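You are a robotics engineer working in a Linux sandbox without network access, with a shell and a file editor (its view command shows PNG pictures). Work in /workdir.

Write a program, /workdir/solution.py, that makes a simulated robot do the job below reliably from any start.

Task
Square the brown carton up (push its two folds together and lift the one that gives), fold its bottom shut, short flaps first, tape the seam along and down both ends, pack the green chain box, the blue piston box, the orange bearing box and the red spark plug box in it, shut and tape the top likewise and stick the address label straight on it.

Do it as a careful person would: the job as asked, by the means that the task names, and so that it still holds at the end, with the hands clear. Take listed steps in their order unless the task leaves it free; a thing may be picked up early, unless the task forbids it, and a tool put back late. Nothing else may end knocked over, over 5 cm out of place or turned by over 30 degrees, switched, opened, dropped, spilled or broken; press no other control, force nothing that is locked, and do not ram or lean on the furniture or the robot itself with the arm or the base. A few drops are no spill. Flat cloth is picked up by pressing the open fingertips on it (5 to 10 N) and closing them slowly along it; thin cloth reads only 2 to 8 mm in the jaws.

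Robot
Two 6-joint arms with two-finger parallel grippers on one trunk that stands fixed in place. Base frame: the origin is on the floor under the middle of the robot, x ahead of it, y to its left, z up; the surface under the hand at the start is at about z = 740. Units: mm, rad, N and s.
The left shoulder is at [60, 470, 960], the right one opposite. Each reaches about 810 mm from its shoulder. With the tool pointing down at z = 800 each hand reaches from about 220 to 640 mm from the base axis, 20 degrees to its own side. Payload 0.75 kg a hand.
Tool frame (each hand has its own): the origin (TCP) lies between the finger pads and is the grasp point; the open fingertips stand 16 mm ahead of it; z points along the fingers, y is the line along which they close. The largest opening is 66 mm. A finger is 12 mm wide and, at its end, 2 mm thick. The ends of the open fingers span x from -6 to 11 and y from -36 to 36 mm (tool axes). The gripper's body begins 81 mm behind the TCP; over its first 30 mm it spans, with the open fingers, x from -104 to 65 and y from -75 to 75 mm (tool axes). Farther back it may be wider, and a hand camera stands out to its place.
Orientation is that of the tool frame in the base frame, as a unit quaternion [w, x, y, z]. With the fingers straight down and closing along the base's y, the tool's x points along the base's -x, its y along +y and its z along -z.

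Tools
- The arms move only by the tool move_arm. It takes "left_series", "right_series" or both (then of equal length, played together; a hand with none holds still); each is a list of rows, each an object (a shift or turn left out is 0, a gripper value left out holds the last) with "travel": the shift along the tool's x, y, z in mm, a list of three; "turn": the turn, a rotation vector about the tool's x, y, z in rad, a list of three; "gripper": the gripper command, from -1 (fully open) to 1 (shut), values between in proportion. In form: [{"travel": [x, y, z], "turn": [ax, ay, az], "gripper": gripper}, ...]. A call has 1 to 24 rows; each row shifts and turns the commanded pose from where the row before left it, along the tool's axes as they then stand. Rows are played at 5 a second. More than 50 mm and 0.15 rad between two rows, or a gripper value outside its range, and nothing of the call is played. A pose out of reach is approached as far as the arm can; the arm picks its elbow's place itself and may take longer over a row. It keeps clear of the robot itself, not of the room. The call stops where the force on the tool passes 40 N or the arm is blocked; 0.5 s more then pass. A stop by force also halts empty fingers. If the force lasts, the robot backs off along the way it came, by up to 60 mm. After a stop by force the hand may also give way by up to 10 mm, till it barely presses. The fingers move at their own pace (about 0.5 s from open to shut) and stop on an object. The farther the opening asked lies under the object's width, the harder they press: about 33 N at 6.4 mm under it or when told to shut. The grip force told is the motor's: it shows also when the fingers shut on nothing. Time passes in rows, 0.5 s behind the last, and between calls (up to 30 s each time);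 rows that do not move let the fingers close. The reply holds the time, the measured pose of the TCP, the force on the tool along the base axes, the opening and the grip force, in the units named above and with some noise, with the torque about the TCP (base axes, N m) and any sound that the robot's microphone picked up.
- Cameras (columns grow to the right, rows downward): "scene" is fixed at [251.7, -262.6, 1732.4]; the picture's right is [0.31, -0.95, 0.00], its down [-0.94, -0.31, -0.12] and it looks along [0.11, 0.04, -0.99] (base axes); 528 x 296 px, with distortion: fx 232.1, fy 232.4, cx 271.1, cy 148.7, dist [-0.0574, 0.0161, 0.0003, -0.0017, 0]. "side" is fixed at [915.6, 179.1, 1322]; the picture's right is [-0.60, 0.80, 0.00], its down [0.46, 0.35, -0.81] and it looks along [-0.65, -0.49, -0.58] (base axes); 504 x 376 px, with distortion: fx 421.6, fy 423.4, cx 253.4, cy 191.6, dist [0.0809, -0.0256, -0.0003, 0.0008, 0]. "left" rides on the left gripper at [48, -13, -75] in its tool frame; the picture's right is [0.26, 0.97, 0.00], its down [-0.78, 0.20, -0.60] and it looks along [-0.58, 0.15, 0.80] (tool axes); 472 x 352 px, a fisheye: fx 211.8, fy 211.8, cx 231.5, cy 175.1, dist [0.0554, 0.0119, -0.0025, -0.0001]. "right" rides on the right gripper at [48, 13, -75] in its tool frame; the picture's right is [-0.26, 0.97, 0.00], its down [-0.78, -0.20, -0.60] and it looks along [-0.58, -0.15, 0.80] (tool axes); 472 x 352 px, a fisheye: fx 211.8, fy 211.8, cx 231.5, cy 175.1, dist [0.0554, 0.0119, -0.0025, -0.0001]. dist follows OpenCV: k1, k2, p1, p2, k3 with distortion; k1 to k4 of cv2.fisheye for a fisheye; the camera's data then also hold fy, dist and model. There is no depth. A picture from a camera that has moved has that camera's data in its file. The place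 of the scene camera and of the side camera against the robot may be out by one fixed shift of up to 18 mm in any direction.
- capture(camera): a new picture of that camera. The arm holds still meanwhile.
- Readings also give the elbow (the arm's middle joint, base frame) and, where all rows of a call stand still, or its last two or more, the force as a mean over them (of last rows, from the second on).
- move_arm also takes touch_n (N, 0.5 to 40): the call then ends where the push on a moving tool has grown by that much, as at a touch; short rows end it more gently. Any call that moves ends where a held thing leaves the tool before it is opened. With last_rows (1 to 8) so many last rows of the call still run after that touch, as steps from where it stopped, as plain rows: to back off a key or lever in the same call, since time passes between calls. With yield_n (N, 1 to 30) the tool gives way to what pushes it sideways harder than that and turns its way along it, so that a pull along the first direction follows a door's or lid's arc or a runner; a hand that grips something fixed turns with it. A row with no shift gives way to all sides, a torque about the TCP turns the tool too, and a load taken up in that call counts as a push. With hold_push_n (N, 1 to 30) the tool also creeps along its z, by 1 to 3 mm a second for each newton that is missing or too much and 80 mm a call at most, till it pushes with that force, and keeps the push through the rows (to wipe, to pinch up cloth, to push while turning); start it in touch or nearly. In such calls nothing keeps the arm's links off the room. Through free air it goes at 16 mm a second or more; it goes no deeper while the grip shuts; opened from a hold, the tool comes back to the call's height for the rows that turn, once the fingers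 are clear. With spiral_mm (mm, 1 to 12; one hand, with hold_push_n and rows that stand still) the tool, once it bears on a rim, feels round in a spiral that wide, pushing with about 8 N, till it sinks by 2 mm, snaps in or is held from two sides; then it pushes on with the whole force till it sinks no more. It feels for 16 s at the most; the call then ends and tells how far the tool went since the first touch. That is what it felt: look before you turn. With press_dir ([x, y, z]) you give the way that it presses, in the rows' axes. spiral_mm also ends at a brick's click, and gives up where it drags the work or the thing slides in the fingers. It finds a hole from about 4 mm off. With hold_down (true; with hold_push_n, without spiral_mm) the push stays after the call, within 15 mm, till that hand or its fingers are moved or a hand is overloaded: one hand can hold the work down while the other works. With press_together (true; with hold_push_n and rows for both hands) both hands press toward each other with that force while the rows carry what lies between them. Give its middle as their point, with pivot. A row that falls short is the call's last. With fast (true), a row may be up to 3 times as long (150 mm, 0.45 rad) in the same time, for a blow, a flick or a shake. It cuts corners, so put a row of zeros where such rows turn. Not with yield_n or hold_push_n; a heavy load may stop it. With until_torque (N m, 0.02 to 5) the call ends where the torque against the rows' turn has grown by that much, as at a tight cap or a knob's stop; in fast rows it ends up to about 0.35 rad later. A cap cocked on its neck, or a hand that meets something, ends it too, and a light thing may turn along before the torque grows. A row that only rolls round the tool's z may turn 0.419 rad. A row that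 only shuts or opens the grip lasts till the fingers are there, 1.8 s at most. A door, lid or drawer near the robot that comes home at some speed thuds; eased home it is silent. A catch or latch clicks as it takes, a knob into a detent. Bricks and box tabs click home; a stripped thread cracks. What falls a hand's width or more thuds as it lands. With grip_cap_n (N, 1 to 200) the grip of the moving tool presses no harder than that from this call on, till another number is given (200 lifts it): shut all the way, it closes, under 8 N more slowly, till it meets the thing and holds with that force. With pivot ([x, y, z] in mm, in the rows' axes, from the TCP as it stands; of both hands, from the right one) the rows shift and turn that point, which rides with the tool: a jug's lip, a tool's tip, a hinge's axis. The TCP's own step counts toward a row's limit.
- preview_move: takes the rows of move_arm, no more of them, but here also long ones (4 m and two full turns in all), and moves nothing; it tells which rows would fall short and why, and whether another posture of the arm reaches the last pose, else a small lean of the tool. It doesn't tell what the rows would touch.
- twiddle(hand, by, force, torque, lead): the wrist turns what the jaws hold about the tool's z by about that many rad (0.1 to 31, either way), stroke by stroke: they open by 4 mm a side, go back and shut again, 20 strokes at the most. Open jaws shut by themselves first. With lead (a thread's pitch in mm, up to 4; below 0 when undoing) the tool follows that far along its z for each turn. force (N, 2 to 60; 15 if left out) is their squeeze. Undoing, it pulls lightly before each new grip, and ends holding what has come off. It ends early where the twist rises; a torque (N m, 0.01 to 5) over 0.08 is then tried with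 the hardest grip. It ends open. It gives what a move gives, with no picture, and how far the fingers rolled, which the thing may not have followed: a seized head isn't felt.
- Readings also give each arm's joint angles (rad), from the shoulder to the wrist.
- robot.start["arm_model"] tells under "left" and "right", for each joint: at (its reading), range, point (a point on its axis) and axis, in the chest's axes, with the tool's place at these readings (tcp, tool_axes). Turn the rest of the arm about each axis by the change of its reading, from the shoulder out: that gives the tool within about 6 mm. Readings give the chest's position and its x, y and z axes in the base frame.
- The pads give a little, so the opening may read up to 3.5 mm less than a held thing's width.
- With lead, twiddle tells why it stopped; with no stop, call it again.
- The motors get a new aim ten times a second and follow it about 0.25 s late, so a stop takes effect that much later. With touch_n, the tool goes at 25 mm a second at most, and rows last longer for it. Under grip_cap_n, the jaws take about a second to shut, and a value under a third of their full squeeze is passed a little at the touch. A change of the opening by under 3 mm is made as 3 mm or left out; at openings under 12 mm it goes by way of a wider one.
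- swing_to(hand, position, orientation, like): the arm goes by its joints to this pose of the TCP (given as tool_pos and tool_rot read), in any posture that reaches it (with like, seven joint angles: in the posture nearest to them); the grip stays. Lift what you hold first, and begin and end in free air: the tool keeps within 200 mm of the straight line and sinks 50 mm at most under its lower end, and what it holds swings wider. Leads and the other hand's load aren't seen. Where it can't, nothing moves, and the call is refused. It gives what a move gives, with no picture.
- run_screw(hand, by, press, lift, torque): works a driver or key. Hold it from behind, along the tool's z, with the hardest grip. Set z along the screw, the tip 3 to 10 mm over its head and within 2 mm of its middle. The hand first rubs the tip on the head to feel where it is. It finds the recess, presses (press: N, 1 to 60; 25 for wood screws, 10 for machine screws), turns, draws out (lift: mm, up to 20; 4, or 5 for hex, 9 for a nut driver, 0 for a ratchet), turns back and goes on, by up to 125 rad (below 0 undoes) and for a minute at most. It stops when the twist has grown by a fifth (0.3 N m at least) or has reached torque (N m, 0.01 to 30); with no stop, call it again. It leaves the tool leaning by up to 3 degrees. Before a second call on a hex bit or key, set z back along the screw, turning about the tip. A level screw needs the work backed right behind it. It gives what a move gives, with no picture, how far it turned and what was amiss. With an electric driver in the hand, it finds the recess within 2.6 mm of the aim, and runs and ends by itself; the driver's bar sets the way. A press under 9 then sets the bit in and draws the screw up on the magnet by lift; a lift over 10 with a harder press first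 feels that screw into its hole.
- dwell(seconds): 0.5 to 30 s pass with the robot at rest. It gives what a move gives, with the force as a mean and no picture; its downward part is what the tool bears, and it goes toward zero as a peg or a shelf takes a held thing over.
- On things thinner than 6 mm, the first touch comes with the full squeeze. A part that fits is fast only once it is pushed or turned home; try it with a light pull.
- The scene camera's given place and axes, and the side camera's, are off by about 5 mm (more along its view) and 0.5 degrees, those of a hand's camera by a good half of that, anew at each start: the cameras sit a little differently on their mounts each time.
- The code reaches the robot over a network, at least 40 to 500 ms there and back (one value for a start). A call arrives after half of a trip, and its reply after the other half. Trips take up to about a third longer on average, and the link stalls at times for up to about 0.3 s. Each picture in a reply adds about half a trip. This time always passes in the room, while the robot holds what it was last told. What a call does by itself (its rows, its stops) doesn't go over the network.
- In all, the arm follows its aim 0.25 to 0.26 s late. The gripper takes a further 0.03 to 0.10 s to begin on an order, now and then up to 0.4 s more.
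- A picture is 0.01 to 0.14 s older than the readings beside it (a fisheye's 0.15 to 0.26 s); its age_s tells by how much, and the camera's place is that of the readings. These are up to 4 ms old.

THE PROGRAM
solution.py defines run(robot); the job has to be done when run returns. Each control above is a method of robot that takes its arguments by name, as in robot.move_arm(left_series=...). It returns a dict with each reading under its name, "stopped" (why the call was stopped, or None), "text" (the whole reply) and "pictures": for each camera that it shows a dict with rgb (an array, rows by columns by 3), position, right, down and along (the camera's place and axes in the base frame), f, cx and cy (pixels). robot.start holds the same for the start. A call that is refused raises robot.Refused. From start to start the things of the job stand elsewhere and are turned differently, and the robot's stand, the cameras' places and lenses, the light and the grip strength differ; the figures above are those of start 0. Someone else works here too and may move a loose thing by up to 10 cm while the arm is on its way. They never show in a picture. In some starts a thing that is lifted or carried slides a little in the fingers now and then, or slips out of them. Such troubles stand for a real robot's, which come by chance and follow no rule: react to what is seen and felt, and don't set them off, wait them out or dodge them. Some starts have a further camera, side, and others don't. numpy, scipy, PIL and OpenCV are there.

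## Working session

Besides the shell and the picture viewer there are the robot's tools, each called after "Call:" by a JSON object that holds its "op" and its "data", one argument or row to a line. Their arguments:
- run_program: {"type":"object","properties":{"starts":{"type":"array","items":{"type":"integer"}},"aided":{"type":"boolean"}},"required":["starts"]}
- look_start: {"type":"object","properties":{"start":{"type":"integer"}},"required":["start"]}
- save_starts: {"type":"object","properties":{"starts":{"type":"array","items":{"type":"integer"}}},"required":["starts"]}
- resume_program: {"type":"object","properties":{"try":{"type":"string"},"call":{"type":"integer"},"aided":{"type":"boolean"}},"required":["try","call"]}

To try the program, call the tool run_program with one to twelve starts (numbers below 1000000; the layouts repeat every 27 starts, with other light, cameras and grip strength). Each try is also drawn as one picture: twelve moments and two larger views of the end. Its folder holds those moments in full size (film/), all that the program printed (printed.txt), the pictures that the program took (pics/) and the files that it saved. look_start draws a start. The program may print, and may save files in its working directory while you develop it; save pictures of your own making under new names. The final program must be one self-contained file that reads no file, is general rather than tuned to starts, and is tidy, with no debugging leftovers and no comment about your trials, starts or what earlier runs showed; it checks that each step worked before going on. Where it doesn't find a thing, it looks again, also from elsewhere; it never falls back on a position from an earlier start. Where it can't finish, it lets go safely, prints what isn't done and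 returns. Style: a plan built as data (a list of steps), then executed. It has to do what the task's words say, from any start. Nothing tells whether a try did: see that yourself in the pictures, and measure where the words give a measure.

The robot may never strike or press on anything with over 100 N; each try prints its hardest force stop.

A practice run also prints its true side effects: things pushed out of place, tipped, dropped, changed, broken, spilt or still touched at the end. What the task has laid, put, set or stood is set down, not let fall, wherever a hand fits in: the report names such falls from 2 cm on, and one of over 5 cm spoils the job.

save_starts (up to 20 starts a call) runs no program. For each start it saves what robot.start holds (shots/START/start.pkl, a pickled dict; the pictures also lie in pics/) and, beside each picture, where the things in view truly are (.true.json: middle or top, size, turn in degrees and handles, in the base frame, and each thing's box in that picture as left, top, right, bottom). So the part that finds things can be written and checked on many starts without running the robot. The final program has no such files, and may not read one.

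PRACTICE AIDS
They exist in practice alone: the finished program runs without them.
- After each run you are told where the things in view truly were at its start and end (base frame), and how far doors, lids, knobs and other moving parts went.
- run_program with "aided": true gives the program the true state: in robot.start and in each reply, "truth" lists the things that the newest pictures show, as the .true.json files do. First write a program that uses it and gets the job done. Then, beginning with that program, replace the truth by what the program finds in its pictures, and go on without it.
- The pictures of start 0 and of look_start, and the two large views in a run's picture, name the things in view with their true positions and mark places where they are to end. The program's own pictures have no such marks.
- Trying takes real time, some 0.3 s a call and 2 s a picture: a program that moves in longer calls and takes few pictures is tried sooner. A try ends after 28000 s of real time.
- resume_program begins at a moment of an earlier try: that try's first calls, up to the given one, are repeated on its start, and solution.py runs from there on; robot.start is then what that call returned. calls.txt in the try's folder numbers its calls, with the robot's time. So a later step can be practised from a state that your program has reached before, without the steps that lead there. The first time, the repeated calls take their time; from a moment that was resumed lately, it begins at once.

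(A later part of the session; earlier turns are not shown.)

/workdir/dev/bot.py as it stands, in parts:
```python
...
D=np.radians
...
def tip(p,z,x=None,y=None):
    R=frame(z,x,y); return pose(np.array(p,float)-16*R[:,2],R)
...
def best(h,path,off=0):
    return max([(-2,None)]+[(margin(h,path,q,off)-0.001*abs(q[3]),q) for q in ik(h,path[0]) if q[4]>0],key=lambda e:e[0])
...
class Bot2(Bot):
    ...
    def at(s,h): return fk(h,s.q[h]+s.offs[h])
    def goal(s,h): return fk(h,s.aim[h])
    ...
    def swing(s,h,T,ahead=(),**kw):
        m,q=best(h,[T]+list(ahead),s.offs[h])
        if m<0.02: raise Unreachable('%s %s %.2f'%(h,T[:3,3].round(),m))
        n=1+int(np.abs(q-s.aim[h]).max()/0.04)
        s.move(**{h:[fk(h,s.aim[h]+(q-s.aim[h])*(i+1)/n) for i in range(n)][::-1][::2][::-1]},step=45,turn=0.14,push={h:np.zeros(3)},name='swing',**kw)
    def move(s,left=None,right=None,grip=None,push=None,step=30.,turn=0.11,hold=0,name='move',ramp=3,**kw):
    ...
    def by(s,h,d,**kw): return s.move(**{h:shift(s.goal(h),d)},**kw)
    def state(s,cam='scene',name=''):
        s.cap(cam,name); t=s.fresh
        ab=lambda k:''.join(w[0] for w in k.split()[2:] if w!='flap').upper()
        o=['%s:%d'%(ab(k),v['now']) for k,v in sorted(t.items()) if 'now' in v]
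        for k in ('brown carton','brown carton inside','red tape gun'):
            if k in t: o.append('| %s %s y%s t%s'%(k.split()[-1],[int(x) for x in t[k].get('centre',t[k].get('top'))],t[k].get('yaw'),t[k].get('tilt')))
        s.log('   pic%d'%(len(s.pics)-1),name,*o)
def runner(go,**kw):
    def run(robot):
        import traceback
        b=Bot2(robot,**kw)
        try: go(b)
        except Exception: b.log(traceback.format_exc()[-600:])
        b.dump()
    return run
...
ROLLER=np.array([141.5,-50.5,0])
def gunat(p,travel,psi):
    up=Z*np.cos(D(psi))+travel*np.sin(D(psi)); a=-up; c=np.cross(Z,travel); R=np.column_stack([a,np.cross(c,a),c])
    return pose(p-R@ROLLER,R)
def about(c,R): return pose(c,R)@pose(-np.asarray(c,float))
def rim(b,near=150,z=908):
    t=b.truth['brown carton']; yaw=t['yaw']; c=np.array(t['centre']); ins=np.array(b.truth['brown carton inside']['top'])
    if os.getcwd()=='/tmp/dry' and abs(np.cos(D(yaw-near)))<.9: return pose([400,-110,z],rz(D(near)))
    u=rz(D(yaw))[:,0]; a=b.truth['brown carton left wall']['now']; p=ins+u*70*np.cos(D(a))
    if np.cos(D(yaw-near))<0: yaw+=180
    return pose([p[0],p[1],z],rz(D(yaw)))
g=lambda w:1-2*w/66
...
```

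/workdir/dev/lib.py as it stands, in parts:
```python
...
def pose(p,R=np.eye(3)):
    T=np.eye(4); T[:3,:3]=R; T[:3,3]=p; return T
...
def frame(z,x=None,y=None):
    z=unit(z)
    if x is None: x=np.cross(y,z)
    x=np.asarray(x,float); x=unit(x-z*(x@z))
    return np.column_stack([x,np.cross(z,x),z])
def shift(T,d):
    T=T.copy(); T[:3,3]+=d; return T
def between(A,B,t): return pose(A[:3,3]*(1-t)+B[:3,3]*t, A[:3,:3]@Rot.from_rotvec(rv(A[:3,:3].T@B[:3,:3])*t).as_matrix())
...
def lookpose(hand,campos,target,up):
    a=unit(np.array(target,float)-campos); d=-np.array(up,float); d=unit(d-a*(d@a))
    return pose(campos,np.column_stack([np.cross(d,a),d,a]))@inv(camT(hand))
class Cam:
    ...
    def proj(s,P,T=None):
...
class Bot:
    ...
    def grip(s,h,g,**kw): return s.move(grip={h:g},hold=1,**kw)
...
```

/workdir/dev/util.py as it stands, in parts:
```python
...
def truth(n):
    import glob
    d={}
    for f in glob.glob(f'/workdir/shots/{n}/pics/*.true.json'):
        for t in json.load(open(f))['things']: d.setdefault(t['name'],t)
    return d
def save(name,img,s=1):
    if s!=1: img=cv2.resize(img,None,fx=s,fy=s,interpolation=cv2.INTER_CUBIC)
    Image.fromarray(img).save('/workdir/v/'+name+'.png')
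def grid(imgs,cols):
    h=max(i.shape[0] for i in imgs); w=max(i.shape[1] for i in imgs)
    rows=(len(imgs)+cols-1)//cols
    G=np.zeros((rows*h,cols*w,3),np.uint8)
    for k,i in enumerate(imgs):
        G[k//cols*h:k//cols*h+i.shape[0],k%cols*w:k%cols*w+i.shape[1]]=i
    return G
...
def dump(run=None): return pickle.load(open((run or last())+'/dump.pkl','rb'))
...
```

```bash
cd /workdir; dev/s 70 "cam=['right'],cols=2,s=1.5" | sed 's/BB:90 //; s/BW:90 FB:90 //; s/LB:90.*| carton/carton/; s/| inside[^|]*//'
```

```text
/workdir/runs/039_start19
   pic0  BT:-1 carton [345, -175, 861] y-39.0 t90 | gun [515, -228, 1063] y-46.0 t89
#137 281s/106 move R tip [ 550 -224 1032] e[ 2 -4 -4] F[18  3 -2] w21.9
#138 282s/110 move R tip [ 540 -211 1033] e[-7  9 -3] F[14  0 -2] w22.8
   pic1  BT:-1 carton [345, -175, 861] y-39.0 t90 | gun [535, -229, 974] y141.0 t90
#140 285s/116 move R tip [ 540 -208 1047] e[-6 11 -4] F[  4  -2 -11] w22.8
#141 286s/120 move R tip [ 539 -207 1065] e[-7 12 -1] F[ -8  -7 -11] w22.8 heard: rip
#142 288s/123 move R tip [ 540 -207 1081] e[-6 12  0] F[-13  -8 -12] w23.1 heard: rip
#143 290s/126 move R tip [ 539 -208 1096] e[-7 11 -1] F[-13  -8 -13] w23.1 heard: rip
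   pic2  BT:-1 carton [345, -175, 861] y-39.0 t90 | gun [535, -227, 1040] y138.0 t91
#145 292s/132 move R tip [ 533 -200 1116] e[-11  17   1] F[-17  -6 -14] w21.9
#146 294s/137 move R tip [ 521 -195 1115] e[-5  8  1] F[14  4  8] w21.9 heard: rip
   pic3  BT:-1 carton [345, -175, 861] y-39.0 t90 | gun [512, -211, 1055] y139.0 t91
#148 298s/148 move R tip [ 451 -141 1123] e[-6  6  4] F[11  5  8] w21.9 heard: rip, rip
#149 301s/156 move R tip [ 397  -99 1124] e[-6  4  4] F[8 5 8] w21.9 heard: rip, rip
   pic4  BT:-1 carton [345, -175, 861] y-39.0 t90 | gun [397, -122, 1066] y107.0 t90
#151 303s/163 move L tip [326 -63 939] e[ 0 -2 -2] F[  4 -12  -2] w50.4
#152 305s/167 move L tip [387  45 941] e[0 1 0] F[  6 -11  -2] w0.0
#153 311s/180 swing L tip [443   3 929] e[ 1 -1  3] F[-9 10 -1] w0.0
#154 317s/192 swing L tip [471 -50 946] e[ 1 -1  4] F[-14  13  -2] w0.0
#155 319s/197 swing L tip [478 -60 960] e[2 0 2] F[-16  14  -2] w0.0
#156 322s/203 move L tip [ 446 -101  917] e[ 1 -2  3] F[ 3 -2  4] w0.0
#157 324s/207 move L tip [ 444 -102  916] e[-1 -3  1] F[-6  6 15] w0.0
   pic5  BT:0 carton [346, -173, 861] y-39.0 t90 | gun [395, -120, 1066] y105.0 t91
#159 328s/219 move R tip [ 322  -36 1119] e[-12  11  -3] F[ 0 -2 -2] w21.9 heard: rip, rip
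   pic6  BT:0 carton [346, -173, 861] y-39.0 t90 | gun [328, -66, 1065] y-47.0 t89
#161 332s/229 move R tip [ 263    5 1104] e[-14   6  -9] F[ -2 -14 -11] w21.9
   pic7  BT:0 carton [347, -173, 861] y-39.0 t90 | gun [280, -33, 1059] y-43.0 t88
#163 336s/240 move R tip [ 206   51 1070] e[-13   4  -6] F[  1 -20  -9] w21.9
   pic8  BT:0 carton [347, -173, 861] y-39.0 t90 | gun [234, 5, 1040] y-40.0 t88
#165 340s/250 move R tip [ 194   66 1021] e[ 0  1 -5] F[  2 -18  -6] w21.9
   pic9  BT:0 carton [347, -173, 861] y-39.0 t90 | gun [226, 17, 1004] y-41.0 t88
#167 342s/257 move R tip [ 206   61 1010] e[10 -3 -6] F[-4  5  0] w23.1
   pic10  BT:0 carton [347, -173, 861] y-39.0 t90 | gun [238, 13, 990] y-41.0 t88
#169 345s/263 move R tip [206  61 989] e[10 -4 -7] F[-3 -2 -2] w23.1
   pic11  BT:0 carton [347, -173, 861] y-39.0 t90 | gun [238, 12, 969] y-40.0 t89
#171 347s/271 move R tip [206  60 968] e[10 -4 -8] F[-2 -4 -1] w23.1
   pic12  BT:0 carton [347, -173, 861] y-39.0 t90 | gun [237, 11, 948] y-41.0 t88
#173 350s/278 move R tip [ 230   39 1007] e[ 6 -2 -4] F[-3 19 -3] w23.1
   pic13  BT:0 carton [347, -173, 861] y-39.0 t90 | gun [257, -6, 974] y-40.0 t89
#175 352s/284 move R tip [ 244   23 1029] e[-2 -1  0] F[-4 18  0] w23.1
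   pic14  BT:0 carton [347, -173, 861] y-39.0 t90 | gun [265, -17, 987] y-39.0 t90
#177 355s/291 move R tip [ 263    7 1047] e[-5  0  6] F[-4 16  3] w23.1
   pic15  BT:0 carton [347, -173, 861] y-39.0 t90 | gun [277, -29, 997] y-39.0 t90
#179 357s/298 move R tip [ 285  -11 1061] e[-6  1 13] F[-4 13  5] w23.4
   pic16  BT:0 carton [347, -173, 861] y-39.0 t90 | gun [292, -41, 1005] y-40.0 t90
#181 360s/306 move R tip [ 255   15 1046] e[-2  0  1] F[ -1 -13  -8] w22.8 heard: snap
   pic17  BT:0 carton [347, -173, 861] y-39.0 t90 | gun [268, -18, 993] y-38.0 t90
#183 364s/314 move R tip [ 246   20 1152] e[-3 -1  2] F[ -4 -17 -14] w22.8
   pic18  BT:0 carton [347, -173, 861] y-39.0 t90 | gun [259, -12, 1099] y-39.0 t90
#185 366s/320 move L tip [466 -74 967] e[ 3  1 -1] F[ 0  0 -6] w0.0
#186 368s/324 move L tip [ 468   72 1007] e[ 4 -2 -1] F[13 -9  1] w0.0
#187 371s/329 move R tip [ 402 -103 1192] e[ 2 -2 -1] F[ -8 -10 -16] w22.5
#188 377s/340 swing R tip [ 481 -353 1058] e[ 0 -2 -2] F[12  3  0] w21.9
#189 380s/347 swing R tip [ 433 -478  984] e[-1 -1  0] F[11 -1 -2] w21.9
   pic19  BT:0 carton [347, -173, 861] y-39.0 t90 | gun [480, -448, 958] y11.0 t38
#191 383s/354 move R tip [ 438 -480  867] e[ 3 -2  3] F[1 0 4] w21.9
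   pic20  BT:0 carton [347, -173, 861] y-39.0 t90 | gun [486, -451, 845] y9.0 t34
#193 388s/363 move R tip [ 383 -488  753] e[ 5 -1  3] F[-10   0  19] w21.9
   pic21  BT:0 carton [347, -173, 861] y-39.0 t90 | gun [438, -458, 770] y10.0 t2
#195 391s/369 move R tip [ 383 -489  753] e[ 5 -1  4] F[-1 -1  1] w66.0
#196 393s/371 move R tip [ 378 -488  899] e[0 0 0] F[-1 -1 -5] w66.0
   pic22  BT:0 carton [347, -173, 861] y-39.0 t90 | gun [437, -458, 769] y10.0 t0
#198 396s/376 move R tip [ 378 -488 1044] e[-2 -1  0] F[ 0  0 -6] w66.0
#199 400s/381 swing R tip [ 513 -222  930] e[0 1 0] F[1 0 4] w66.0
#201 403s/386 move R tip [ 513 -222 1051] e[-1  1  0] F[ 0  0 -6] w66.0
#202 409s/394 swing R tip [264 -21 951] e[-3  1  6] F[ 0 -2  2] w66.0
#203 410s/396 swing R tip [264 -21 951] e[-2  2  6] F[0 0 2] w66.0
01:16:35
```

View /workdir/v/a.png

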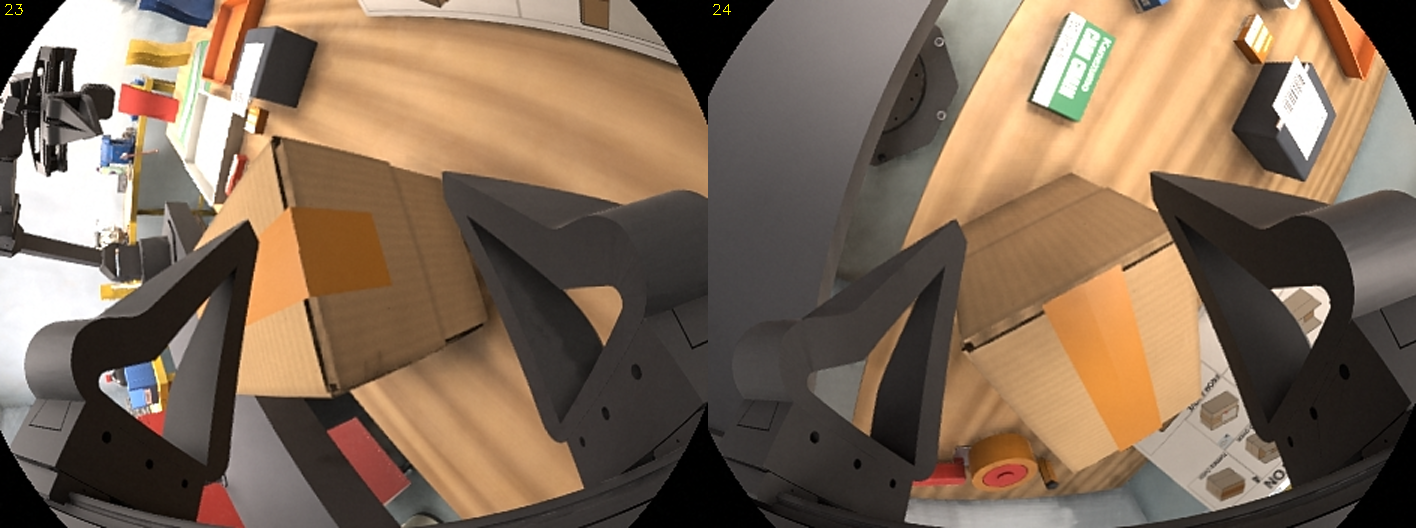

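```bash
cd /workdir; ls runs/039_start19/film; python3 - <<'E'
import sys; sys.path.insert(0,'dev')
from util import *
import glob
for r in sorted(glob.glob('runs/02[2-8]*'))+sorted(glob.glob('runs/00[3-9]*')):
    try: P=dump(r)['pics']
    except: continue
    print(r,[(i,p['cam']) for i,p in enumerate(P) if p['cam'] in('left','right') and p.get('truth') and 'red tape gun' in p['truth'] and 'box' in p['truth']['red tape gun'] and (lambda b:(b[2]-b[0])*(b[3]-b[1]))(p['truth']['red tape gun']['box'])>25000])
E
```

```text
00_226s.png
01_266s.png
02_283s.png
03_301s.png
04_324s.png
05_336s.png
06_343s.png
07_350s.png
08_355s.png
09_364s.png
10_384s.png
11_411s.png
runs/022_start19 []
runs/023_start19 []
runs/024_start19 []
runs/025_start19 []
runs/026_start19 []
runs/027_start19 []
runs/028_start19 []
runs/004_start0 []
runs/005_start19 []
runs/006_start19 []
runs/006_start5 []
runs/007_start19 []
runs/008_start19 []
runs/009_start19 []
```

View /workdir/runs/039_start19/film.png

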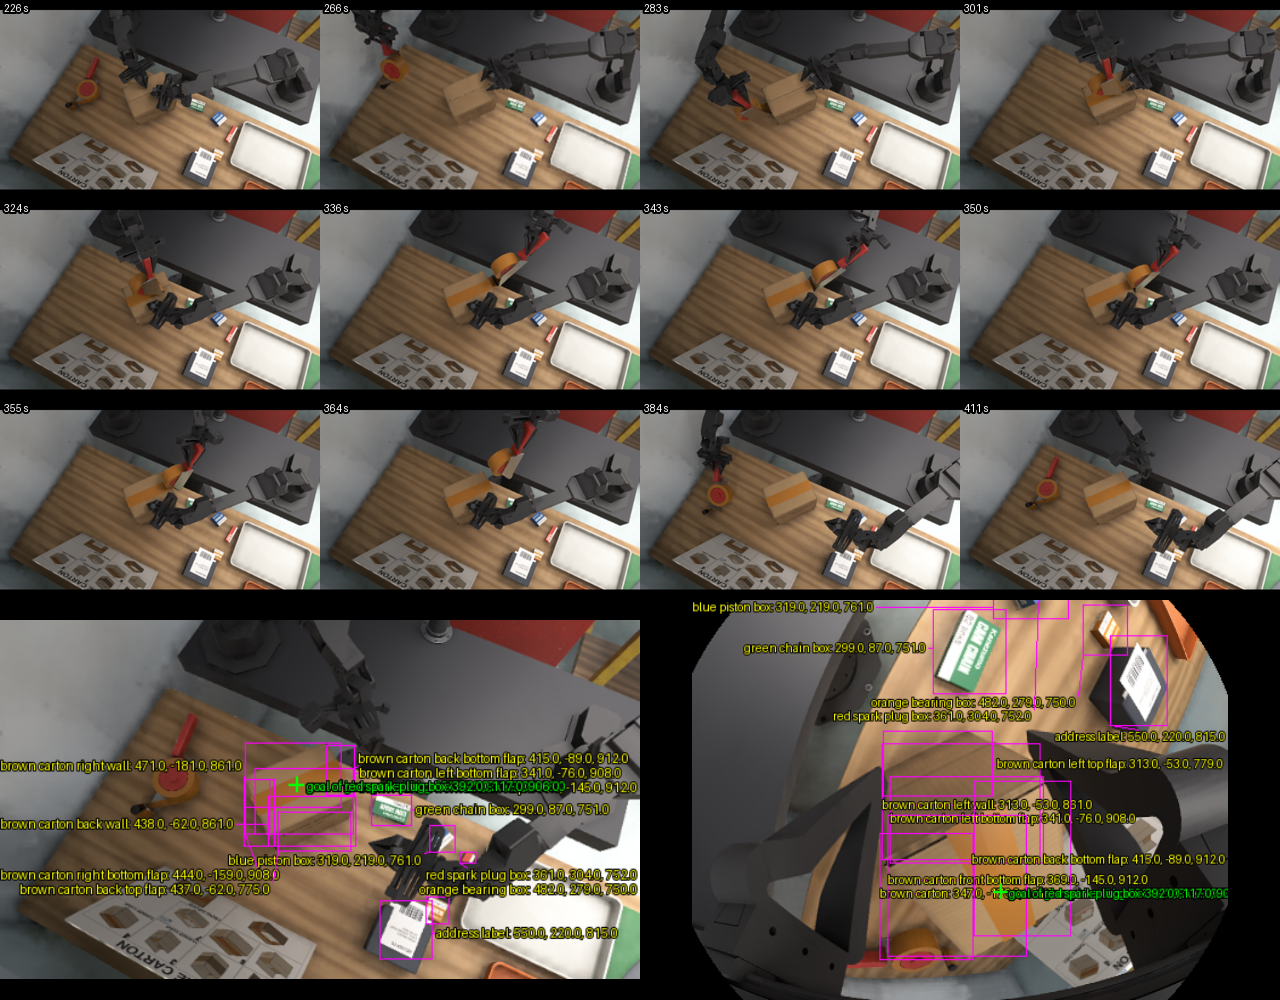

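```bash
cd /workdir; python3 - <<'E'
import sys; sys.path.insert(0,'dev')
from util import *; from vis import *
import glob
out=[]
for r in sorted(glob.glob('runs/0[0-3]*')):
    try: P=dump(r)['pics']
    except: continue
    for i,p in enumerate(P):
        if p['cam'] in('left','right') and p.get('truth') and 'red tape gun' in p['truth']:
            t=p['truth']['red tape gun']
            if t['tilt']>2: continue
            G=pose(t['centre'],rz(np.radians(t['yaw']))); ro=(G@[141.5,-50.5,0,1])[:3]; c=Cam(p['pic'])
            uv=c.proj(ro); d=np.linalg.norm(ro-c.T[:3,3])
            if 30<uv[0]<440 and 30<uv[1]<320: out.append((round(d),r,i,uv.round(),G))
out.sort(key=lambda e:e[0])
for o in out[:8]: print(o[:4])
ims=[]
for d,r,i,uv,G in out[:6]:
    im=dump(r)['pics'][i]['pic']['rgb']; u,v=uv.astype(int); im=cv2.copyMakeBorder(im,90,90,90,90,0)
    ims.append(cv2.resize(im[v:v+180,u:u+180],None,fx=2.5,fy=2.5,interpolation=cv2.INTER_CUBIC))
save('a',grid(ims,3))
E
```

```text
(183, 'runs/004_start0', 0, array([264., 202.]))
(264, 'runs/022_start19', 1, array([245., 319.]))
(338, 'runs/022_start19', 0, array([233., 219.]))
(601, 'runs/009_start19', 6, array([ 40., 125.]))
(613, 'runs/011_start19', 0, array([256., 301.]))
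(640, 'runs/007_start19', 0, array([265., 211.]))
(827, 'runs/006_start5', 27, array([421.,  94.]))
(855, 'runs/006_start19', 26, array([425., 178.]))
```

View /workdir/v/a.png

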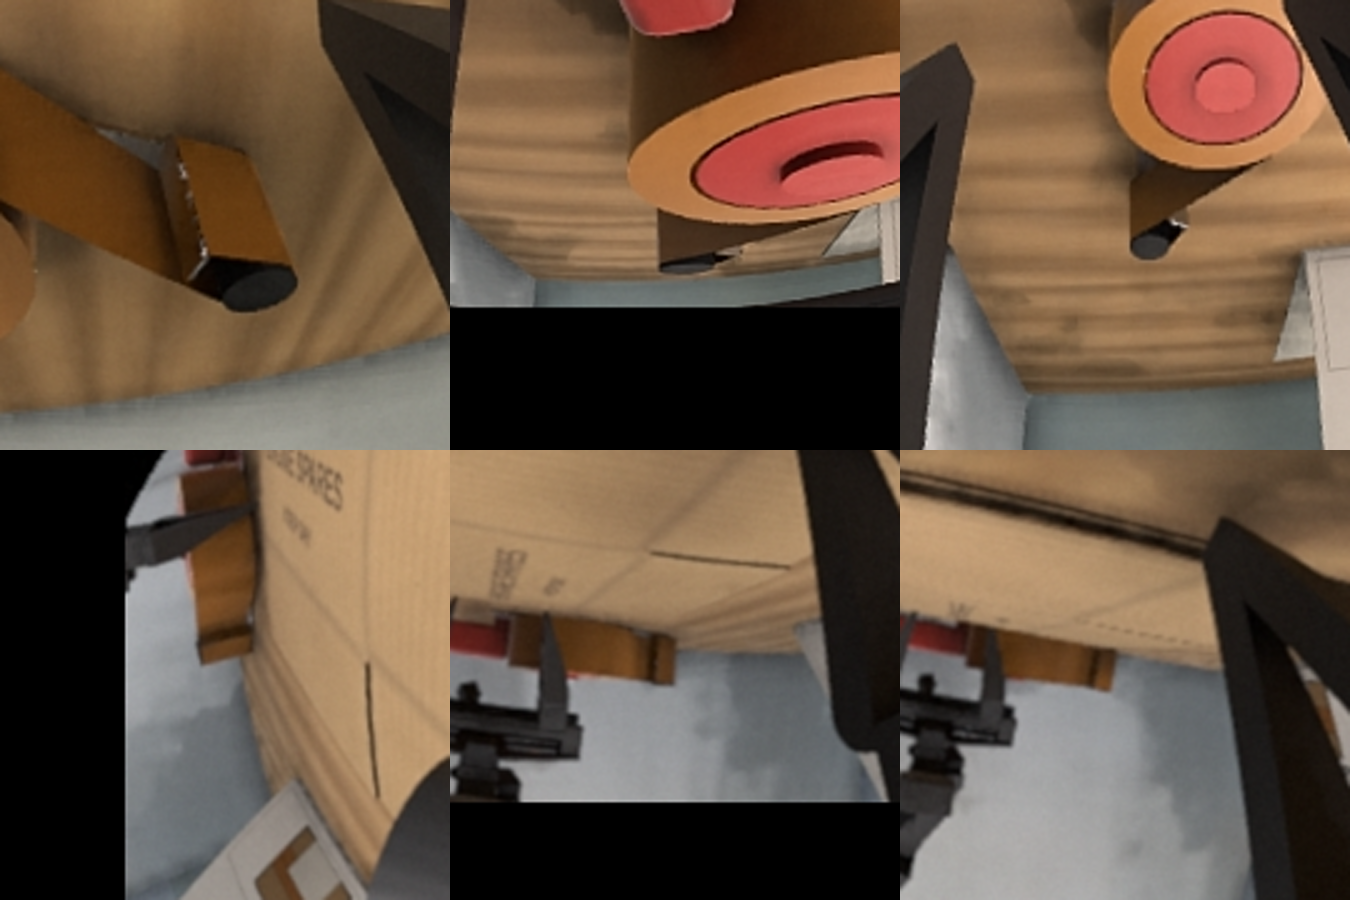

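```bash
cd /workdir; cat >> dev/bot.py <<'E'
def roller(b,K):
    """true roller (t,w,z) and twist of the gun in the grip"""
    b.cap('scene'); G=b.at('right')@inv(b.mem['H']); c=(inv(G)@np.r_[b.truth['red tape gun']['centre'],1])[:3]; p=b.mem['H'][:3,3]*[1,1,0]
    d=np.arctan2(*(c-p)[1::-1])-np.arctan2(*(-p)[1::-1]); r=inv(K)@G@np.r_[c+rz(d)@ROLLER,1]
    b.log('      roller',r[:3].round(),'twist %.1f'%np.degrees(d),'c',c.round())
E
cat > solution.py <<'E'
import sys; sys.path.insert(0,'/workdir/dev')
from bot import *
def go(b):
    b.state(); K=rim(b); t=K[:3,0]; w=K[:3,1]; H=b.mem['H']
    T=lambda s,h,psi:gunat(K[:3,3]+t*s+Z*h-w*8,t,psi)@H
    def st(s,h,p,ft,fz): b.move(right=T(s,h,p),push={'right':t*ft+Z*fz},step=8,hold=1); roller(b,K)
    roller(b,K)
    st(114,-15,68,-14,0); st(114,-35,68,-14,-2); st(114,-55,68,-14,-2)
    st(114,-25,68,-14,0); st(114,-5,68,-14,0); st(114,4,68,-10,-3); st(114,-15,68,-14,-2); st(114,-35,68,-14,-2); st(114,-55,68,-14,-2)
run=runner(go,start=19,resume=('039_start19',167))
E
python3 dev/dry.py 3
```

```text
#186 16s/0 move R tip [232  62 962] e[ 46 -13   8] F[0 0 0] w0.0 
      roller [55.  8. 51.] twist 28.6 c [-26.  20.  18.]
```

Call:
{"op": "resume_program", "data": {
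  "try": "039_start19",
  "call": 167,
  "aided": true
}}

```text
start 19: the program ran to its end; ended at 366 s after 20 calls; force stops 0; side effects: carton back bottom is still touched; tape gun is still touched; picture: runs/040_start19/film.png
truly, at the start (base frame, mm): brown carton middle [405.0, -80.0, 742.0], turned -90.0 degrees; green chain box middle [299.0, 87.0, 751.0], turned -84.0 degrees; brown carton inside top [360.0, -80.0, 813.0], turned -90.0 degrees; blue piston box middle [319.0, 219.0, 761.0], turned 156.0 degrees; orange bearing box middle [482.0, 279.0, 750.0], turned -90.0 degrees; red spark plug box middle [361.0, 304.0, 752.0], turned 171.0 degrees; address label middle [550.0, 220.0, 815.0], turned -90.0 degrees; brown carton left bottom flap middle [323.0, -50.0, 748.0], turned to 0.0 degrees (shut 90.0, open 0.0); brown carton front bottom flap middle [319.0, -80.0, 742.0], turned to 0.0 degrees (shut 90.0, open 0.0); brown carton left wall middle [405.0, -50.0, 748.0], turned to 2.0 degrees (shut 90.0, open 0.0); brown carton back bottom flap middle [319.0, -220.0, 751.0], turned to 0.0 degrees (shut 90.0, open 0.0); brown carton left top flap middle [487.0, -50.0, 748.0], turned to 0.0 degrees (shut 90.0, open 0.0); brown carton back wall middle [405.0, -220.0, 751.0], turned to 178.0 degrees (shut 90.0, open 0.0); brown carton front top flap middle [491.0, -80.0, 742.0], turned to 0.0 degrees (shut 90.0, open 0.0); brown carton back top flap middle [491.0, -220.0, 751.0], turned to 0.0 degrees (shut 90.0, open 0.0); label feeder middle [576.0, 220.0, 777.0], turned -90.0 degrees
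truly, at the end (base frame, mm): brown carton middle [360.0, -184.0, 861.0], turned -37.0 degrees; green chain box middle [299.0, 87.0, 751.0], turned -84.0 degrees; brown carton inside top [402.0, -127.0, 906.0], turned -37.0 degrees; blue piston box middle [319.0, 219.0, 761.0], turned 156.0 degrees; orange bearing box middle [482.0, 279.0, 750.0], turned -90.0 degrees; red spark plug box middle [361.0, 304.0, 752.0], turned 171.0 degrees; address label middle [550.0, 220.0, 815.0], turned -90.0 degrees; brown carton back bottom flap middle [424.0, -98.0, 912.0], turned to 90.3 degrees (shut 90.0, open 0.0); brown carton back wall middle [446.0, -69.0, 861.0], turned to 90.3 degrees (shut 90.0, open 0.0); brown carton right bottom flap middle [456.0, -166.0, 908.0], turned to 90.0 degrees (shut 90.0, open 0.0); brown carton front bottom flap middle [381.0, -156.0, 912.0], turned to 90.2 degrees (shut 90.0, open 0.0); brown carton left bottom flap middle [349.0, -88.0, 908.0], turned to 90.0 degrees (shut 90.0, open 0.0); red tape gun middle [239.0, 15.0, 934.0], turned -44.0 degrees; brown carton right wall middle [485.0, -187.0, 861.0], turned to 89.7 degrees (shut 90.0, open 0.0); brown carton left wall middle [321.0, -66.0, 861.0], turned to 89.7 degrees (shut 90.0, open 0.0); brown carton back top flap middle [445.0, -70.0, 775.0], turned to 0.5 degrees (shut 90.0, open 0.0)
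truly, parts that move: brown carton left bottom flap turns from 90 (shut) to 0 (open) degrees: 0 at the start, 0 to 90 on the way, 90 at the end; brown carton front bottom flap turns from 90 (shut) to 0 (open) degrees: 0 at the start, 0 to 90.4 on the way, 90.2 at the end; brown carton left wall turns from 90 (shut) to 0 (open) degrees: 2 at the start, 2 to 89.7 on the way, 89.7 at the end; brown carton back bottom flap turns from 90 (shut) to 0 (open) degrees: 0 at the start, 0 to 90.3 on the way, 90.3 at the end; brown carton left top flap turns from 90 (shut) to 0 (open) degrees: 0 at the start, -0.5 to 0 on the way, -0.5 at the end; brown carton back wall turns from 90 (shut) to 0 (open) degrees: 178 at the start, 90.3 to 178 on the way, 90.3 at the end; brown carton front top flap turns from 90 (shut) to 0 (open) degrees: 0 at the start, 0 to 4.4 on the way, 2.1 at the end; brown carton back top flap turns from 90 (shut) to 0 (open) degrees: 0 at the start, 0 to 0.5 on the way, 0.5 at the end
```

```bash
cd /workdir; dev/l 30
```

```text
/workdir/runs/040_start19
   pic0  BB:90 BT:0 BW:90 FB:90 LB:90 LW:89 RB:90 RW:89 | carton [347, -173, 861] y-39.0 t90 | inside [392, -117, 906] y-39.0 tNone | gun [238, 13, 990] y-41.0 t88
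      roller [127.  -1. -49.] twist -9.7 c [  6. -11.   4.]
#170 346s/173 move R tip [210  69 990] e[24 -6 -4] F[ -3 -18  -6] w24.3 heard: rip
      roller [114.  -3. -53.] twist -11.1 c [  5. -13.   8.]
#172 348s/180 move R tip [210  67 965] e[24 -8 -9] F[ -4 -15  -3] w24.3
      roller [111.   0. -76.] twist -10.7 c [  5. -12.   9.]
#174 350s/187 move R tip [210  68 949] e[24 -7 -4] F[-6  5  0] w24.3
      roller [112.  -0. -92.] twist -11.2 c [  6. -13.   8.]
#176 353s/194 move R tip [211  68 977] e[25 -7 -7] F[ -6   6 -11] w24.3
      roller [113.  -0. -66.] twist -11.5 c [  5. -13.   9.]
#178 356s/200 move R tip [212  69 997] e[26 -6 -6] F[ -5   3 -12] w24.3
      roller [113.  -1. -45.] twist -11.6 c [  5. -13.   9.]
#180 358s/207 move R tip [ 211   69 1005] e[26 -7 -7] F[ -2   5 -10] w24.3
      roller [112.   0. -36.] twist -10.9 c [  5. -13.   9.]
#182 361s/214 move R tip [212  69 989] e[26 -7 -5] F[-5  7  0] w24.3
      roller [113.  -1. -54.] twist -11.6 c [  5. -13.  10.]
#184 363s/221 move R tip [211  68 969] e[25 -7 -4] F[-4  5  1] w24.3
      roller [112.  -1. -73.] twist -11.2 c [  5. -13.   9.]
#186 366s/227 move R tip [211  69 948] e[25 -6 -5] F[-6  5  0] w24.3
      roller [111.  -2. -93.] twist -11.1 c [  6. -13.   9.]
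01:23:21
```

```bash
cd /workdir
cat > solution.py <<'E'
import sys; sys.path.insert(0,'/workdir/dev')
from bot import *
G=pose([439,-456,769],rz(D(10)))
def go(b):
    b.state(); K=rim(b); t=K[:3,0]; w=K[:3,1]; H=b.mem['H']
    T=lambda s,h,psi:gunat(K[:3,3]+t*s+Z*h-w*8,t,psi)@H
    b.move(right=T(150,-30,60),push={'right':Z*0},step=10,hold=1); roller(b,K)
    b.move(right=T(170,-10,30),step=10,hold=1); roller(b,K)
    b.move(right=T(170,50,20),step=15,hold=1); roller(b,K)
    b.move(left=shift(b.goal('left'),Z*50-w*30),push={'left':Z*0},step=15); b.by('left',Y*150+Z*40)
    B=lambda tilt,h:shift(G,Z*h)@about([140,0,-29],ry(D(tilt)))
    b.move(right=T(0,90,10))
    b.swing('right',B(35,120)@H,[B(35,0)@H])
    c=K[:3,3]; p=c+t*230+Z*90-w*60
    P=max((best('left',[P],b.offs['left'])[0],i,P) for i,P in enumerate(lookpose('left',p,c+t*100-Z*30,rz(D(a))[:,0]) for a in range(0,360,30)))[2]
    b.swing('left',P,hold=2); b.cap('left')
run=runner(go,start=19,resume=('040_start19',174))
E
python3 dev/dry.py 3
```

```text
#187 30s/0 swing L tip [277 -16 945] e[-2 -2 17] F[0 0 0] w0.0 
#188 32s/0 swing L tip [277 -16 945] e[-2 -2 17] F[0 0 0] w0.0 
```

```bash
cd /workdir; cat > solution.py <<'E'
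import sys; sys.path.insert(0,'/workdir/dev')
from bot import *
G=pose([439,-456,769],rz(D(10)))
def go(b):
    b.state(); K=rim(b); t=K[:3,0]; w=K[:3,1]; H=b.mem['H']; c=K[:3,3]
    T=lambda s,h,psi:gunat(K[:3,3]+t*s+Z*h-w*8,t,psi)@H
    def st(s,h,p,ft,fz,**k): b.move(right=T(s,h,p),push={'right':t*ft+Z*fz},step=8,hold=1); roller(b,K)
    st(70,18,25,0,-5); st(90,18,50,0,-5); st(106,18,70,0,-5); st(118,14,78,0,-3); st(114,0,78,-4,-2); st(114,-5,78,-9,0); st(114,-25,78,-9,0); st(114,-45,78,-9,0)
    st(114,-45,55,-4,0); st(116,-45,35,-4,0); st(125,-55,25,0,0); st(150,-55,25,0,0)
    b.move(right=T(160,50,20),step=15,hold=1)
    b.move(left=shift(b.goal('left'),Z*50-w*30),push={'left':Z*0},step=15); b.by('left',Y*150+Z*40)
    B=lambda tilt,h:shift(G,Z*h)@about([140,0,-29],ry(D(tilt)))
    b.move(right=T(0,90,10))
    b.swing('right',B(35,120)@H,[B(35,0)@H]); b.move(right=B(35,0)@H,step=15)
    b.mem['loadright']=(0,Z*0,Z*0)
    grasp=pose(H[:3,3],frame(-Z,x=X))
    b.move(right=[shift(B(35*(1-k),0)@between(H,grasp,k),Z*3*k) for k in (.25,.5,.75,1)],step=12,hold=1)
    b.grip('right',-1); b.by('right',Z*200)
    p=c+t*230+Z*90-w*60
    P=max((best('left',[P],b.offs['left'])[0],i,P) for i,P in enumerate(lookpose('left',p,c+t*100-Z*30,rz(D(a))[:,0]) for a in range(0,360,30)))[2]
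    b.swing('left',P,hold=2); b.cap('left'); b.by('left',Y*100+Z*50)
    b.state(); K=rim(b); t=K[:3,0]; w=K[:3,1]; c=K[:3,3]-Z*53
    az=rz(D(85))[:,0]
    L=lambda d,h:tip(c-w*(74+d)+Z*h,-az*np.sin(D(55))-Z*np.cos(D(55)),x=-az)
    def R(th,d,h,sy,sr):
        Q=rot(w,D(th*sr)); al=D(28*np.cos(D(th)))
        return tip(c+w*(74+d)+Z*h,Q@(-w*np.cos(al)-Z*np.sin(al)),y=Q@t*sy)
    ks=[(0,0)]+[(th,60) for th in range(0,181,15)]+[(180,-56)]
    o=[(best('right',[R(0,30,0,sy,sr)]+[R(th,0,h,sy,sr) for th,h in ks],b.offs['right'])[0],sy,sr) for sy in (1,-1) for sr in (1,-1)]; b.log(o); _,sy,sr=max(o)
    b.swing('right',R(0,40,60,sy,sr),[R(th,0,h,sy,sr) for th,h in ks],grip={'right':g(60)}); b.swing('left',L(40,50),[L(0,0),L(0,60),L(0,-56)],grip={'left':1})
    b.move(left=[L(25,0),L(0,0)],right=[R(0,25,0,sy,sr),R(0,0,0,sy,sr)],step=12); b.move(push={'left':w*10,'right':-w*10},hold=4); b.state()
    for part in (ks[1:2],ks[2:8],ks[8:14],ks[14:]):
        b.move(left=[L(0,h) for th,h in part],right=[R(th,0,h,sy,sr) for th,h in part],step=12,hold=1); b.state('side'); b.state()
    b.move(push={'left':w*0,'right':w*0},hold=3); b.move(left=L(30,-50),right=R(180,30,-50,sy,sr),step=12); b.state(); b.log(b.fresh)
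run=runner(go,start=19,resume=('039_start19',157))
E
python3 dev/dry.py 45 | grep -v "roller\|pic"
```

```text
#165 14s/0 move R tip [ 169   89 1007] e[-3  1 15] F[0 0 0] w0.0 
#167 16s/0 move R tip [ 192   81 1000] e[17 -4 22] F[0 0 0] w0.0 
#169 17s/0 move R tip [209  77 986] e[35 -8 13] F[0 0 0] w0.0 
#171 19s/0 move R tip [209  77 965] e[35 -8 12] F[0 0 0] w0.0 
#173 21s/0 move R tip [209  77 945] e[34 -7 12] F[0 0 0] w0.0 
#175 24s/0 move R tip [ 225   53 1023] e[18 -7 24] F[0 0 0] w0.0 
#177 27s/0 move R tip [ 265   17 1062] e[17 -9 23] F[0 0 0] w0.0 
#179 29s/0 move R tip [ 269    9 1063] e[ 3 -3 22] F[0 0 0] w0.0 
#181 31s/0 move R tip [ 246   31 1060] e[ 0  3 19] F[0 0 0] w0.0 
#183 34s/0 move R tip [ 254   20 1168] e[ 3 -3 17] F[0 0 0] w0.0 
#184 36s/0 move L tip [468 -75 997] e[ 4  1 33] F[0 0 0] w0.0 
#185 38s/0 move L tip [ 464   76 1023] e[-1  2 19] F[0 0 0] w0.0 
#186 41s/0 move R tip [ 403 -102 1211] e[ 0 -3 17] F[0 0 0] w0.0 
#187 46s/0 swing R tip [ 481 -352 1078] e[-2 -2 18] F[0 0 0] w0.0 
#188 50s/0 swing R tip [ 436 -478  998] e[ 1 -1 14] F[0 0 0] w0.0 
#189 53s/0 move R tip [ 438 -479  868] e[ 3 -2  4] F[0 0 0] w0.0 
#190 56s/0 move R tip [ 385 -487  755] e[6 1 3] F[0 0 0] w0.0 
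#191 58s/0 move R tip [ 385 -487  755] e[6 1 3] F[0 0 0] w0.0 
#192 60s/0 move R tip [ 383 -487  966] e[ 4  1 13] F[0 0 0] w0.0 
#193 66s/0 swing L tip [272  -5 948] e[-2 -2 15] F[0 0 0] w0.0 
#194 67s/0 swing L tip [272  -5 948] e[-2 -2 15] F[0 0 0] w0.0 
#196 69s/0 move L tip [274  99 993] e[ 0  2 10] F[0 0 0] w0.0 
[(-2, 1, 1), (-2, 1, -1), (np.float64(-0.5029103291131769), -1, 1), (np.float64(-0.5029103291131769), -1, -1)]
orkdir/dev/bot.py", line 119, in run
    try: go(b)
         ~~^^^
  File "/workdir/solution.py", line 30, in go
    b.swing('right',R(0,40,60,sy,sr),[R(th,0,h,sy,sr) for th,h in ks],grip={'right':g(60)}); b.swing('left',L(40,50),[L(0,0),L(0,60),L(0,-56)],grip={'left':1})
    ~~~~~~~^^^^^^^^^^^^^^^^^^^^^^^^^^^^^^^^^^^^^^^^^^^^^^^^^^^^^^^^^^^^^^^^^^^^^^^^^^^^^^^^
  File "/workdir/dev/bot.py", line 67, in swing
    if m<0.02: raise Unreachable('%s %s %.2f'%(h,T[:3,3].round(),m))
               ^^^^^^^^^^^^^^^^^^^^^^^^^^^^^^^^^^^^^^^^^^^^^^^^^^^^^
bot.Unreachable: right [ 312. -217.  923.] -0.50
```

```bash
cd /workdir; python3 - <<'E'
import sys; sys.path.insert(0,'dev')
from bot import *
np.set_printoptions(suppress=True,precision=0,linewidth=200)
c=np.array([391,-118,855.]); t=rz(D(141))[:,0]; w=np.cross(Z,t)
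def R(th,d,h,sy,sr,a0=28):
    Q=rot(w,D(th*sr)); al=D(a0*np.cos(D(th)))
    return tip(c+w*(74+d)+Z*h,Q@(-w*np.cos(al)-Z*np.sin(al)),y=Q@t*sy)
for sy in (1,-1):
  for sr in (1,-1):
    print(sy,sr)
    for th,h in [(0,0),(0,60),(45,60),(90,60),(135,60),(180,60),(180,-56)]:
        print('  ',th,h,*[np.degrees(q) for q in ik('right',R(th,0,h,sy,sr))])
E
```

```text
1 1
   0 0 [ 42.  12. 149. -12. -43.   4.]
   0 60 [  42.   -2.  147.  162.   28. -169.] [ 42.  -2. 147. -18. -28.  11.]
   45 60 [  55.    8.  152. -158.   57.  126.] [ 55.   8. 152.  22. -57. -54.]
   90 60 [ 40.  23. 153. 169.  85.  91.] [ 40.  23. 153. -11. -85. -89.]
   135 60 [ 28.  10. 148. 137.  59.  62.] [  28.   10.  148.  -43.  -59. -118.]
   180 60 [ 42.  -2. 147. 162.  28.  11.] [  42.   -2.  147.  -18.  -28. -169.]
   180 -56 [ 42.  27. 147. 170.  57.   1.]
1 -1
   0 0 [ 42.  12. 149. -12. -43.   4.]
   0 60 [  42.   -2.  147.  162.   28. -169.] [ 42.  -2. 147. -18. -28.  11.]
   45 60 [  28.   10.  148.  137.   59. -118.] [ 28.  10. 148. -43. -59.  62.]
   90 60 [ 40.  23. 153. 169.  85. -89.] [ 40.  23. 153. -11. -85.  91.]
   135 60 [  55.    8.  152. -158.   57.  -54.] [ 55.   8. 152.  22. -57. 126.]
   180 60 [ 42.  -2. 147. 162.  28.  11.] [  42.   -2.  147.  -18.  -28. -169.]
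   180 -56 [ 42.  27. 147. 170.  57.   1.]
-1 1
   0 0 [ 42.  12. 149. 168.  43.   4.]
   0 60 [ 42.  -2. 147. 162.  28.  11.] [  42.   -2.  147.  -18.  -28. -169.]
   45 60 [  55.    8.  152. -158.   57.  -54.] [ 55.   8. 152.  22. -57. 126.]
   90 60 [ 40.  23. 153. 169.  85. -89.] [ 40.  23. 153. -11. -85.  91.]
   135 60 [  28.   10.  148.  137.   59. -118.] [ 28.  10. 148. -43. -59.  62.]
   180 60 [  42.   -2.  147.  162.   28. -169.] [ 42.  -2. 147. -18. -28.  11.]
   180 -56 [ 42.  27. 147. -10. -57.   1.]
-1 -1
   0 0 [ 42.  12. 149. 168.  43.   4.]
   0 60 [ 42.  -2. 147. 162.  28.  11.] [  42.   -2.  147.  -18.  -28. -169.]
   45 60 [ 28.  10. 148. 137.  59.  62.] [  28.   10.  148.  -43.  -59. -118.]
   90 60 [ 40.  23. 153. 169.  85.  91.] [ 40.  23. 153. -11. -85. -89.]
   135 60 [  55.    8.  152. -158.   57.  126.] [ 55.   8. 152.  22. -57. -54.]
   180 60 [  42.   -2.  147.  162.   28. -169.] [ 42.  -2. 147. -18. -28.  11.]
   180 -56 [ 42.  27. 147. -10. -57.   1.]
```

```bash
cd /workdir; python3 - <<'E'
import sys; sys.path.insert(0,'dev')
from bot import *
np.set_printoptions(suppress=True,precision=0,linewidth=200)
def R(C,th,al,sy,d=0):
    Q=ry(D(th)); al=D(al)
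    return C@tip([0,74+d,0],Q@(-Y*np.cos(al)-Z*np.sin(al)),y=Q@X*sy)
for c,yaw in (((391,-118),141),((330,-200),150),((480,-60),150)):
  A=pose([*c,855],rz(D(yaw))); S=pose([400,-80,925],rz(D(180))); 
  for sy in (1,-1):
   for sr in (1,-1):
    for pre in (0,):
      path=[R(A,0,50,sy),R(shift(A,Z*60),0,50,sy)]+[R(S,th*sr,45*np.cos(D(th)),sy) for th in range(0,181,15)]+[R(shift(A,Z*10),180*sr,-50,sy),R(shift(A,-Z*56),180*sr,-50,sy)]
      m,q=best('right',path); print(c,sy,sr,round(m,2))
      if m>0 and yaw==141:
        for T in path[::2]:
            q=min(ik('right',T),key=lambda p:abs(p-q).max()); print('    ',np.degrees(q))
E
```

```text
(391, -118) 1 1 -0.5
(391, -118) 1 -1 -0.5
(391, -118) -1 1 -0.5
(391, -118) -1 -1 -0.5
(330, -200) 1 1 -0.5
(330, -200) 1 -1 0.35
(330, -200) -1 1 0.27
(330, -200) -1 -1 -0.5
(480, -60) 1 1 -0.5
(480, -60) 1 -1 0.27
(480, -60) -1 1 0.27
(480, -60) -1 -1 -0.5
```

```bash
cd /workdir; python3 - <<'E'
s=open('solution.py').read()
i=s.index("    b.state(); K=rim(b); t=K[:3,0]; w=K[:3,1]; c=K[:3,3]-Z*53")
s=s[:i]+'''    b.state(); A=shift(rim(b),-Z*53); S=pose([400,-80,925],rz(D(180))); E=pose([391,-125,799],rz(D(155)))
    az=rz(D(90))[:,0]
    L=lambda C,d=0:tip((C@[0,-74-d,0,1])[:3],-az*np.sin(D(52))-Z*np.cos(D(52)),x=az)
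    def R(C,th,al,d=0):
        Q=ry(D(-th)); al=D(al); return C@tip([0,74+d,0],Q@(-Y*np.cos(al)-Z*np.sin(al)),y=Q@X)
    ks=[(shift(A,Z*30),0,62)]+[(between(shift(A,Z*60),S,k),0,62-17*k) for k in (0,.25,.5,.75,1)]+[(S,th,45*np.cos(D(th))) for th in range(15,181,15)]+[(between(S,shift(E,Z*50),k),180,-45-5*k) for k in (.25,.5,.75,1)]+[(E,180,-50)]
    b.swing('right',R(shift(A,Z*60),0,62,40),[R(A,0,62)]+[R(*k) for k in ks],grip={'right':g(60)}); b.swing('left',L(shift(A,Z*50),40),[L(A)]+[L(k[0]) for k in ks],grip={'left':1})
    b.move(left=[L(A,25),L(A)],right=[R(A,0,62,25),R(A,0,62)],step=12); w=A[:3,1]; b.move(push={'left':w*10,'right':-w*10},hold=4); b.state()
    for part in (ks[:2],ks[2:6],ks[6:12],ks[12:18],ks[18:22],ks[22:]):
        w=part[-1][0][:3,1]
        b.move(left=[L(k[0]) for k in part],right=[R(*k) for k in part],push={'left':w*10,'right':-w*10},ramp=12,step=12,hold=1); b.state('side'); b.state()
    b.move(push={'left':w*0,'right':w*0},hold=3); b.move(left=L(shift(E,Z*10),30),right=R(shift(E,Z*10),180,-50,30),step=12); b.state(); b.log(b.fresh)
run=runner(go,start=19,resume=('039_start19',157))
'''
open('solution.py','w').write(s)
E
python3 dev/dry.py 25 | grep -v "roller\|pic"
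```

```text
#202 88s/0 move L tip [396 -96 873] e[-42 -36  17] F[0 0 0] w0.0 R tip [ 354 -162  870] e[ 7 13 14] F[0 0 0] w0.0 
#204 91s/0 move L tip [395 -95 948] e[-43 -35  32] F[0 0 0] w0.0 R tip [ 352 -163  939] e[ 6 11 24] F[0 0 0] w0.0 
#207 93s/0 move L tip [384 -22 949] e[-16 -16  24] F[0 0 0] w0.0 R tip [ 393 -135  938] e[-7 19 13] F[0 0 0] w0.0 
#210 98s/0 move L tip [384 -22 949] e[-16 -16  24] F[0 0 0] w0.0 R tip [ 385 -137  938] e[-14  17  12] F[0 0 0] w0.0 
#213 103s/0 move L tip [384 -22 949] e[-16 -16  24] F[0 0 0] w0.0 R tip [ 393 -136  937] e[-7 18 11] F[0 0 0] w0.0 
#216 107s/0 move L tip [386 -91 869] e[-35 -33  19] F[0 0 0] w0.0 R tip [ 358 -181  862] e[-2 11 12] F[0 0 0] w0.0 
#219 109s/0 move L tip [387 -92 818] e[-34 -33  19] F[0 0 0] w0.0 R tip [ 356 -180  806] e[-3 12  6] F[0 0 0] w0.0 
#222 111s/0 move L tip [426 -66 815] e[ 3 -8 16] F[0 0 0] w0.0 R tip [ 357 -190  800] e[-3  2  1] F[0 0 0] w0.0 
#223 112s/0 move L tip [440 -32 831] e[ 5 -1 21] F[0 0 0] w0.0 R tip [ 349 -219  817] e[2 0 8] F[0 0 0] w0.0 
{'brown carton': {'name': 'brown carton', 'centre': [346.0, -173.0, 861.0], 'size': [200.0, 101.0, 4.0], 'yaw': -39.0, 'tilt': 90, 'foot_top_z': [811.0, 912.0]}, 'green chain box': {'name': 'green cha
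```

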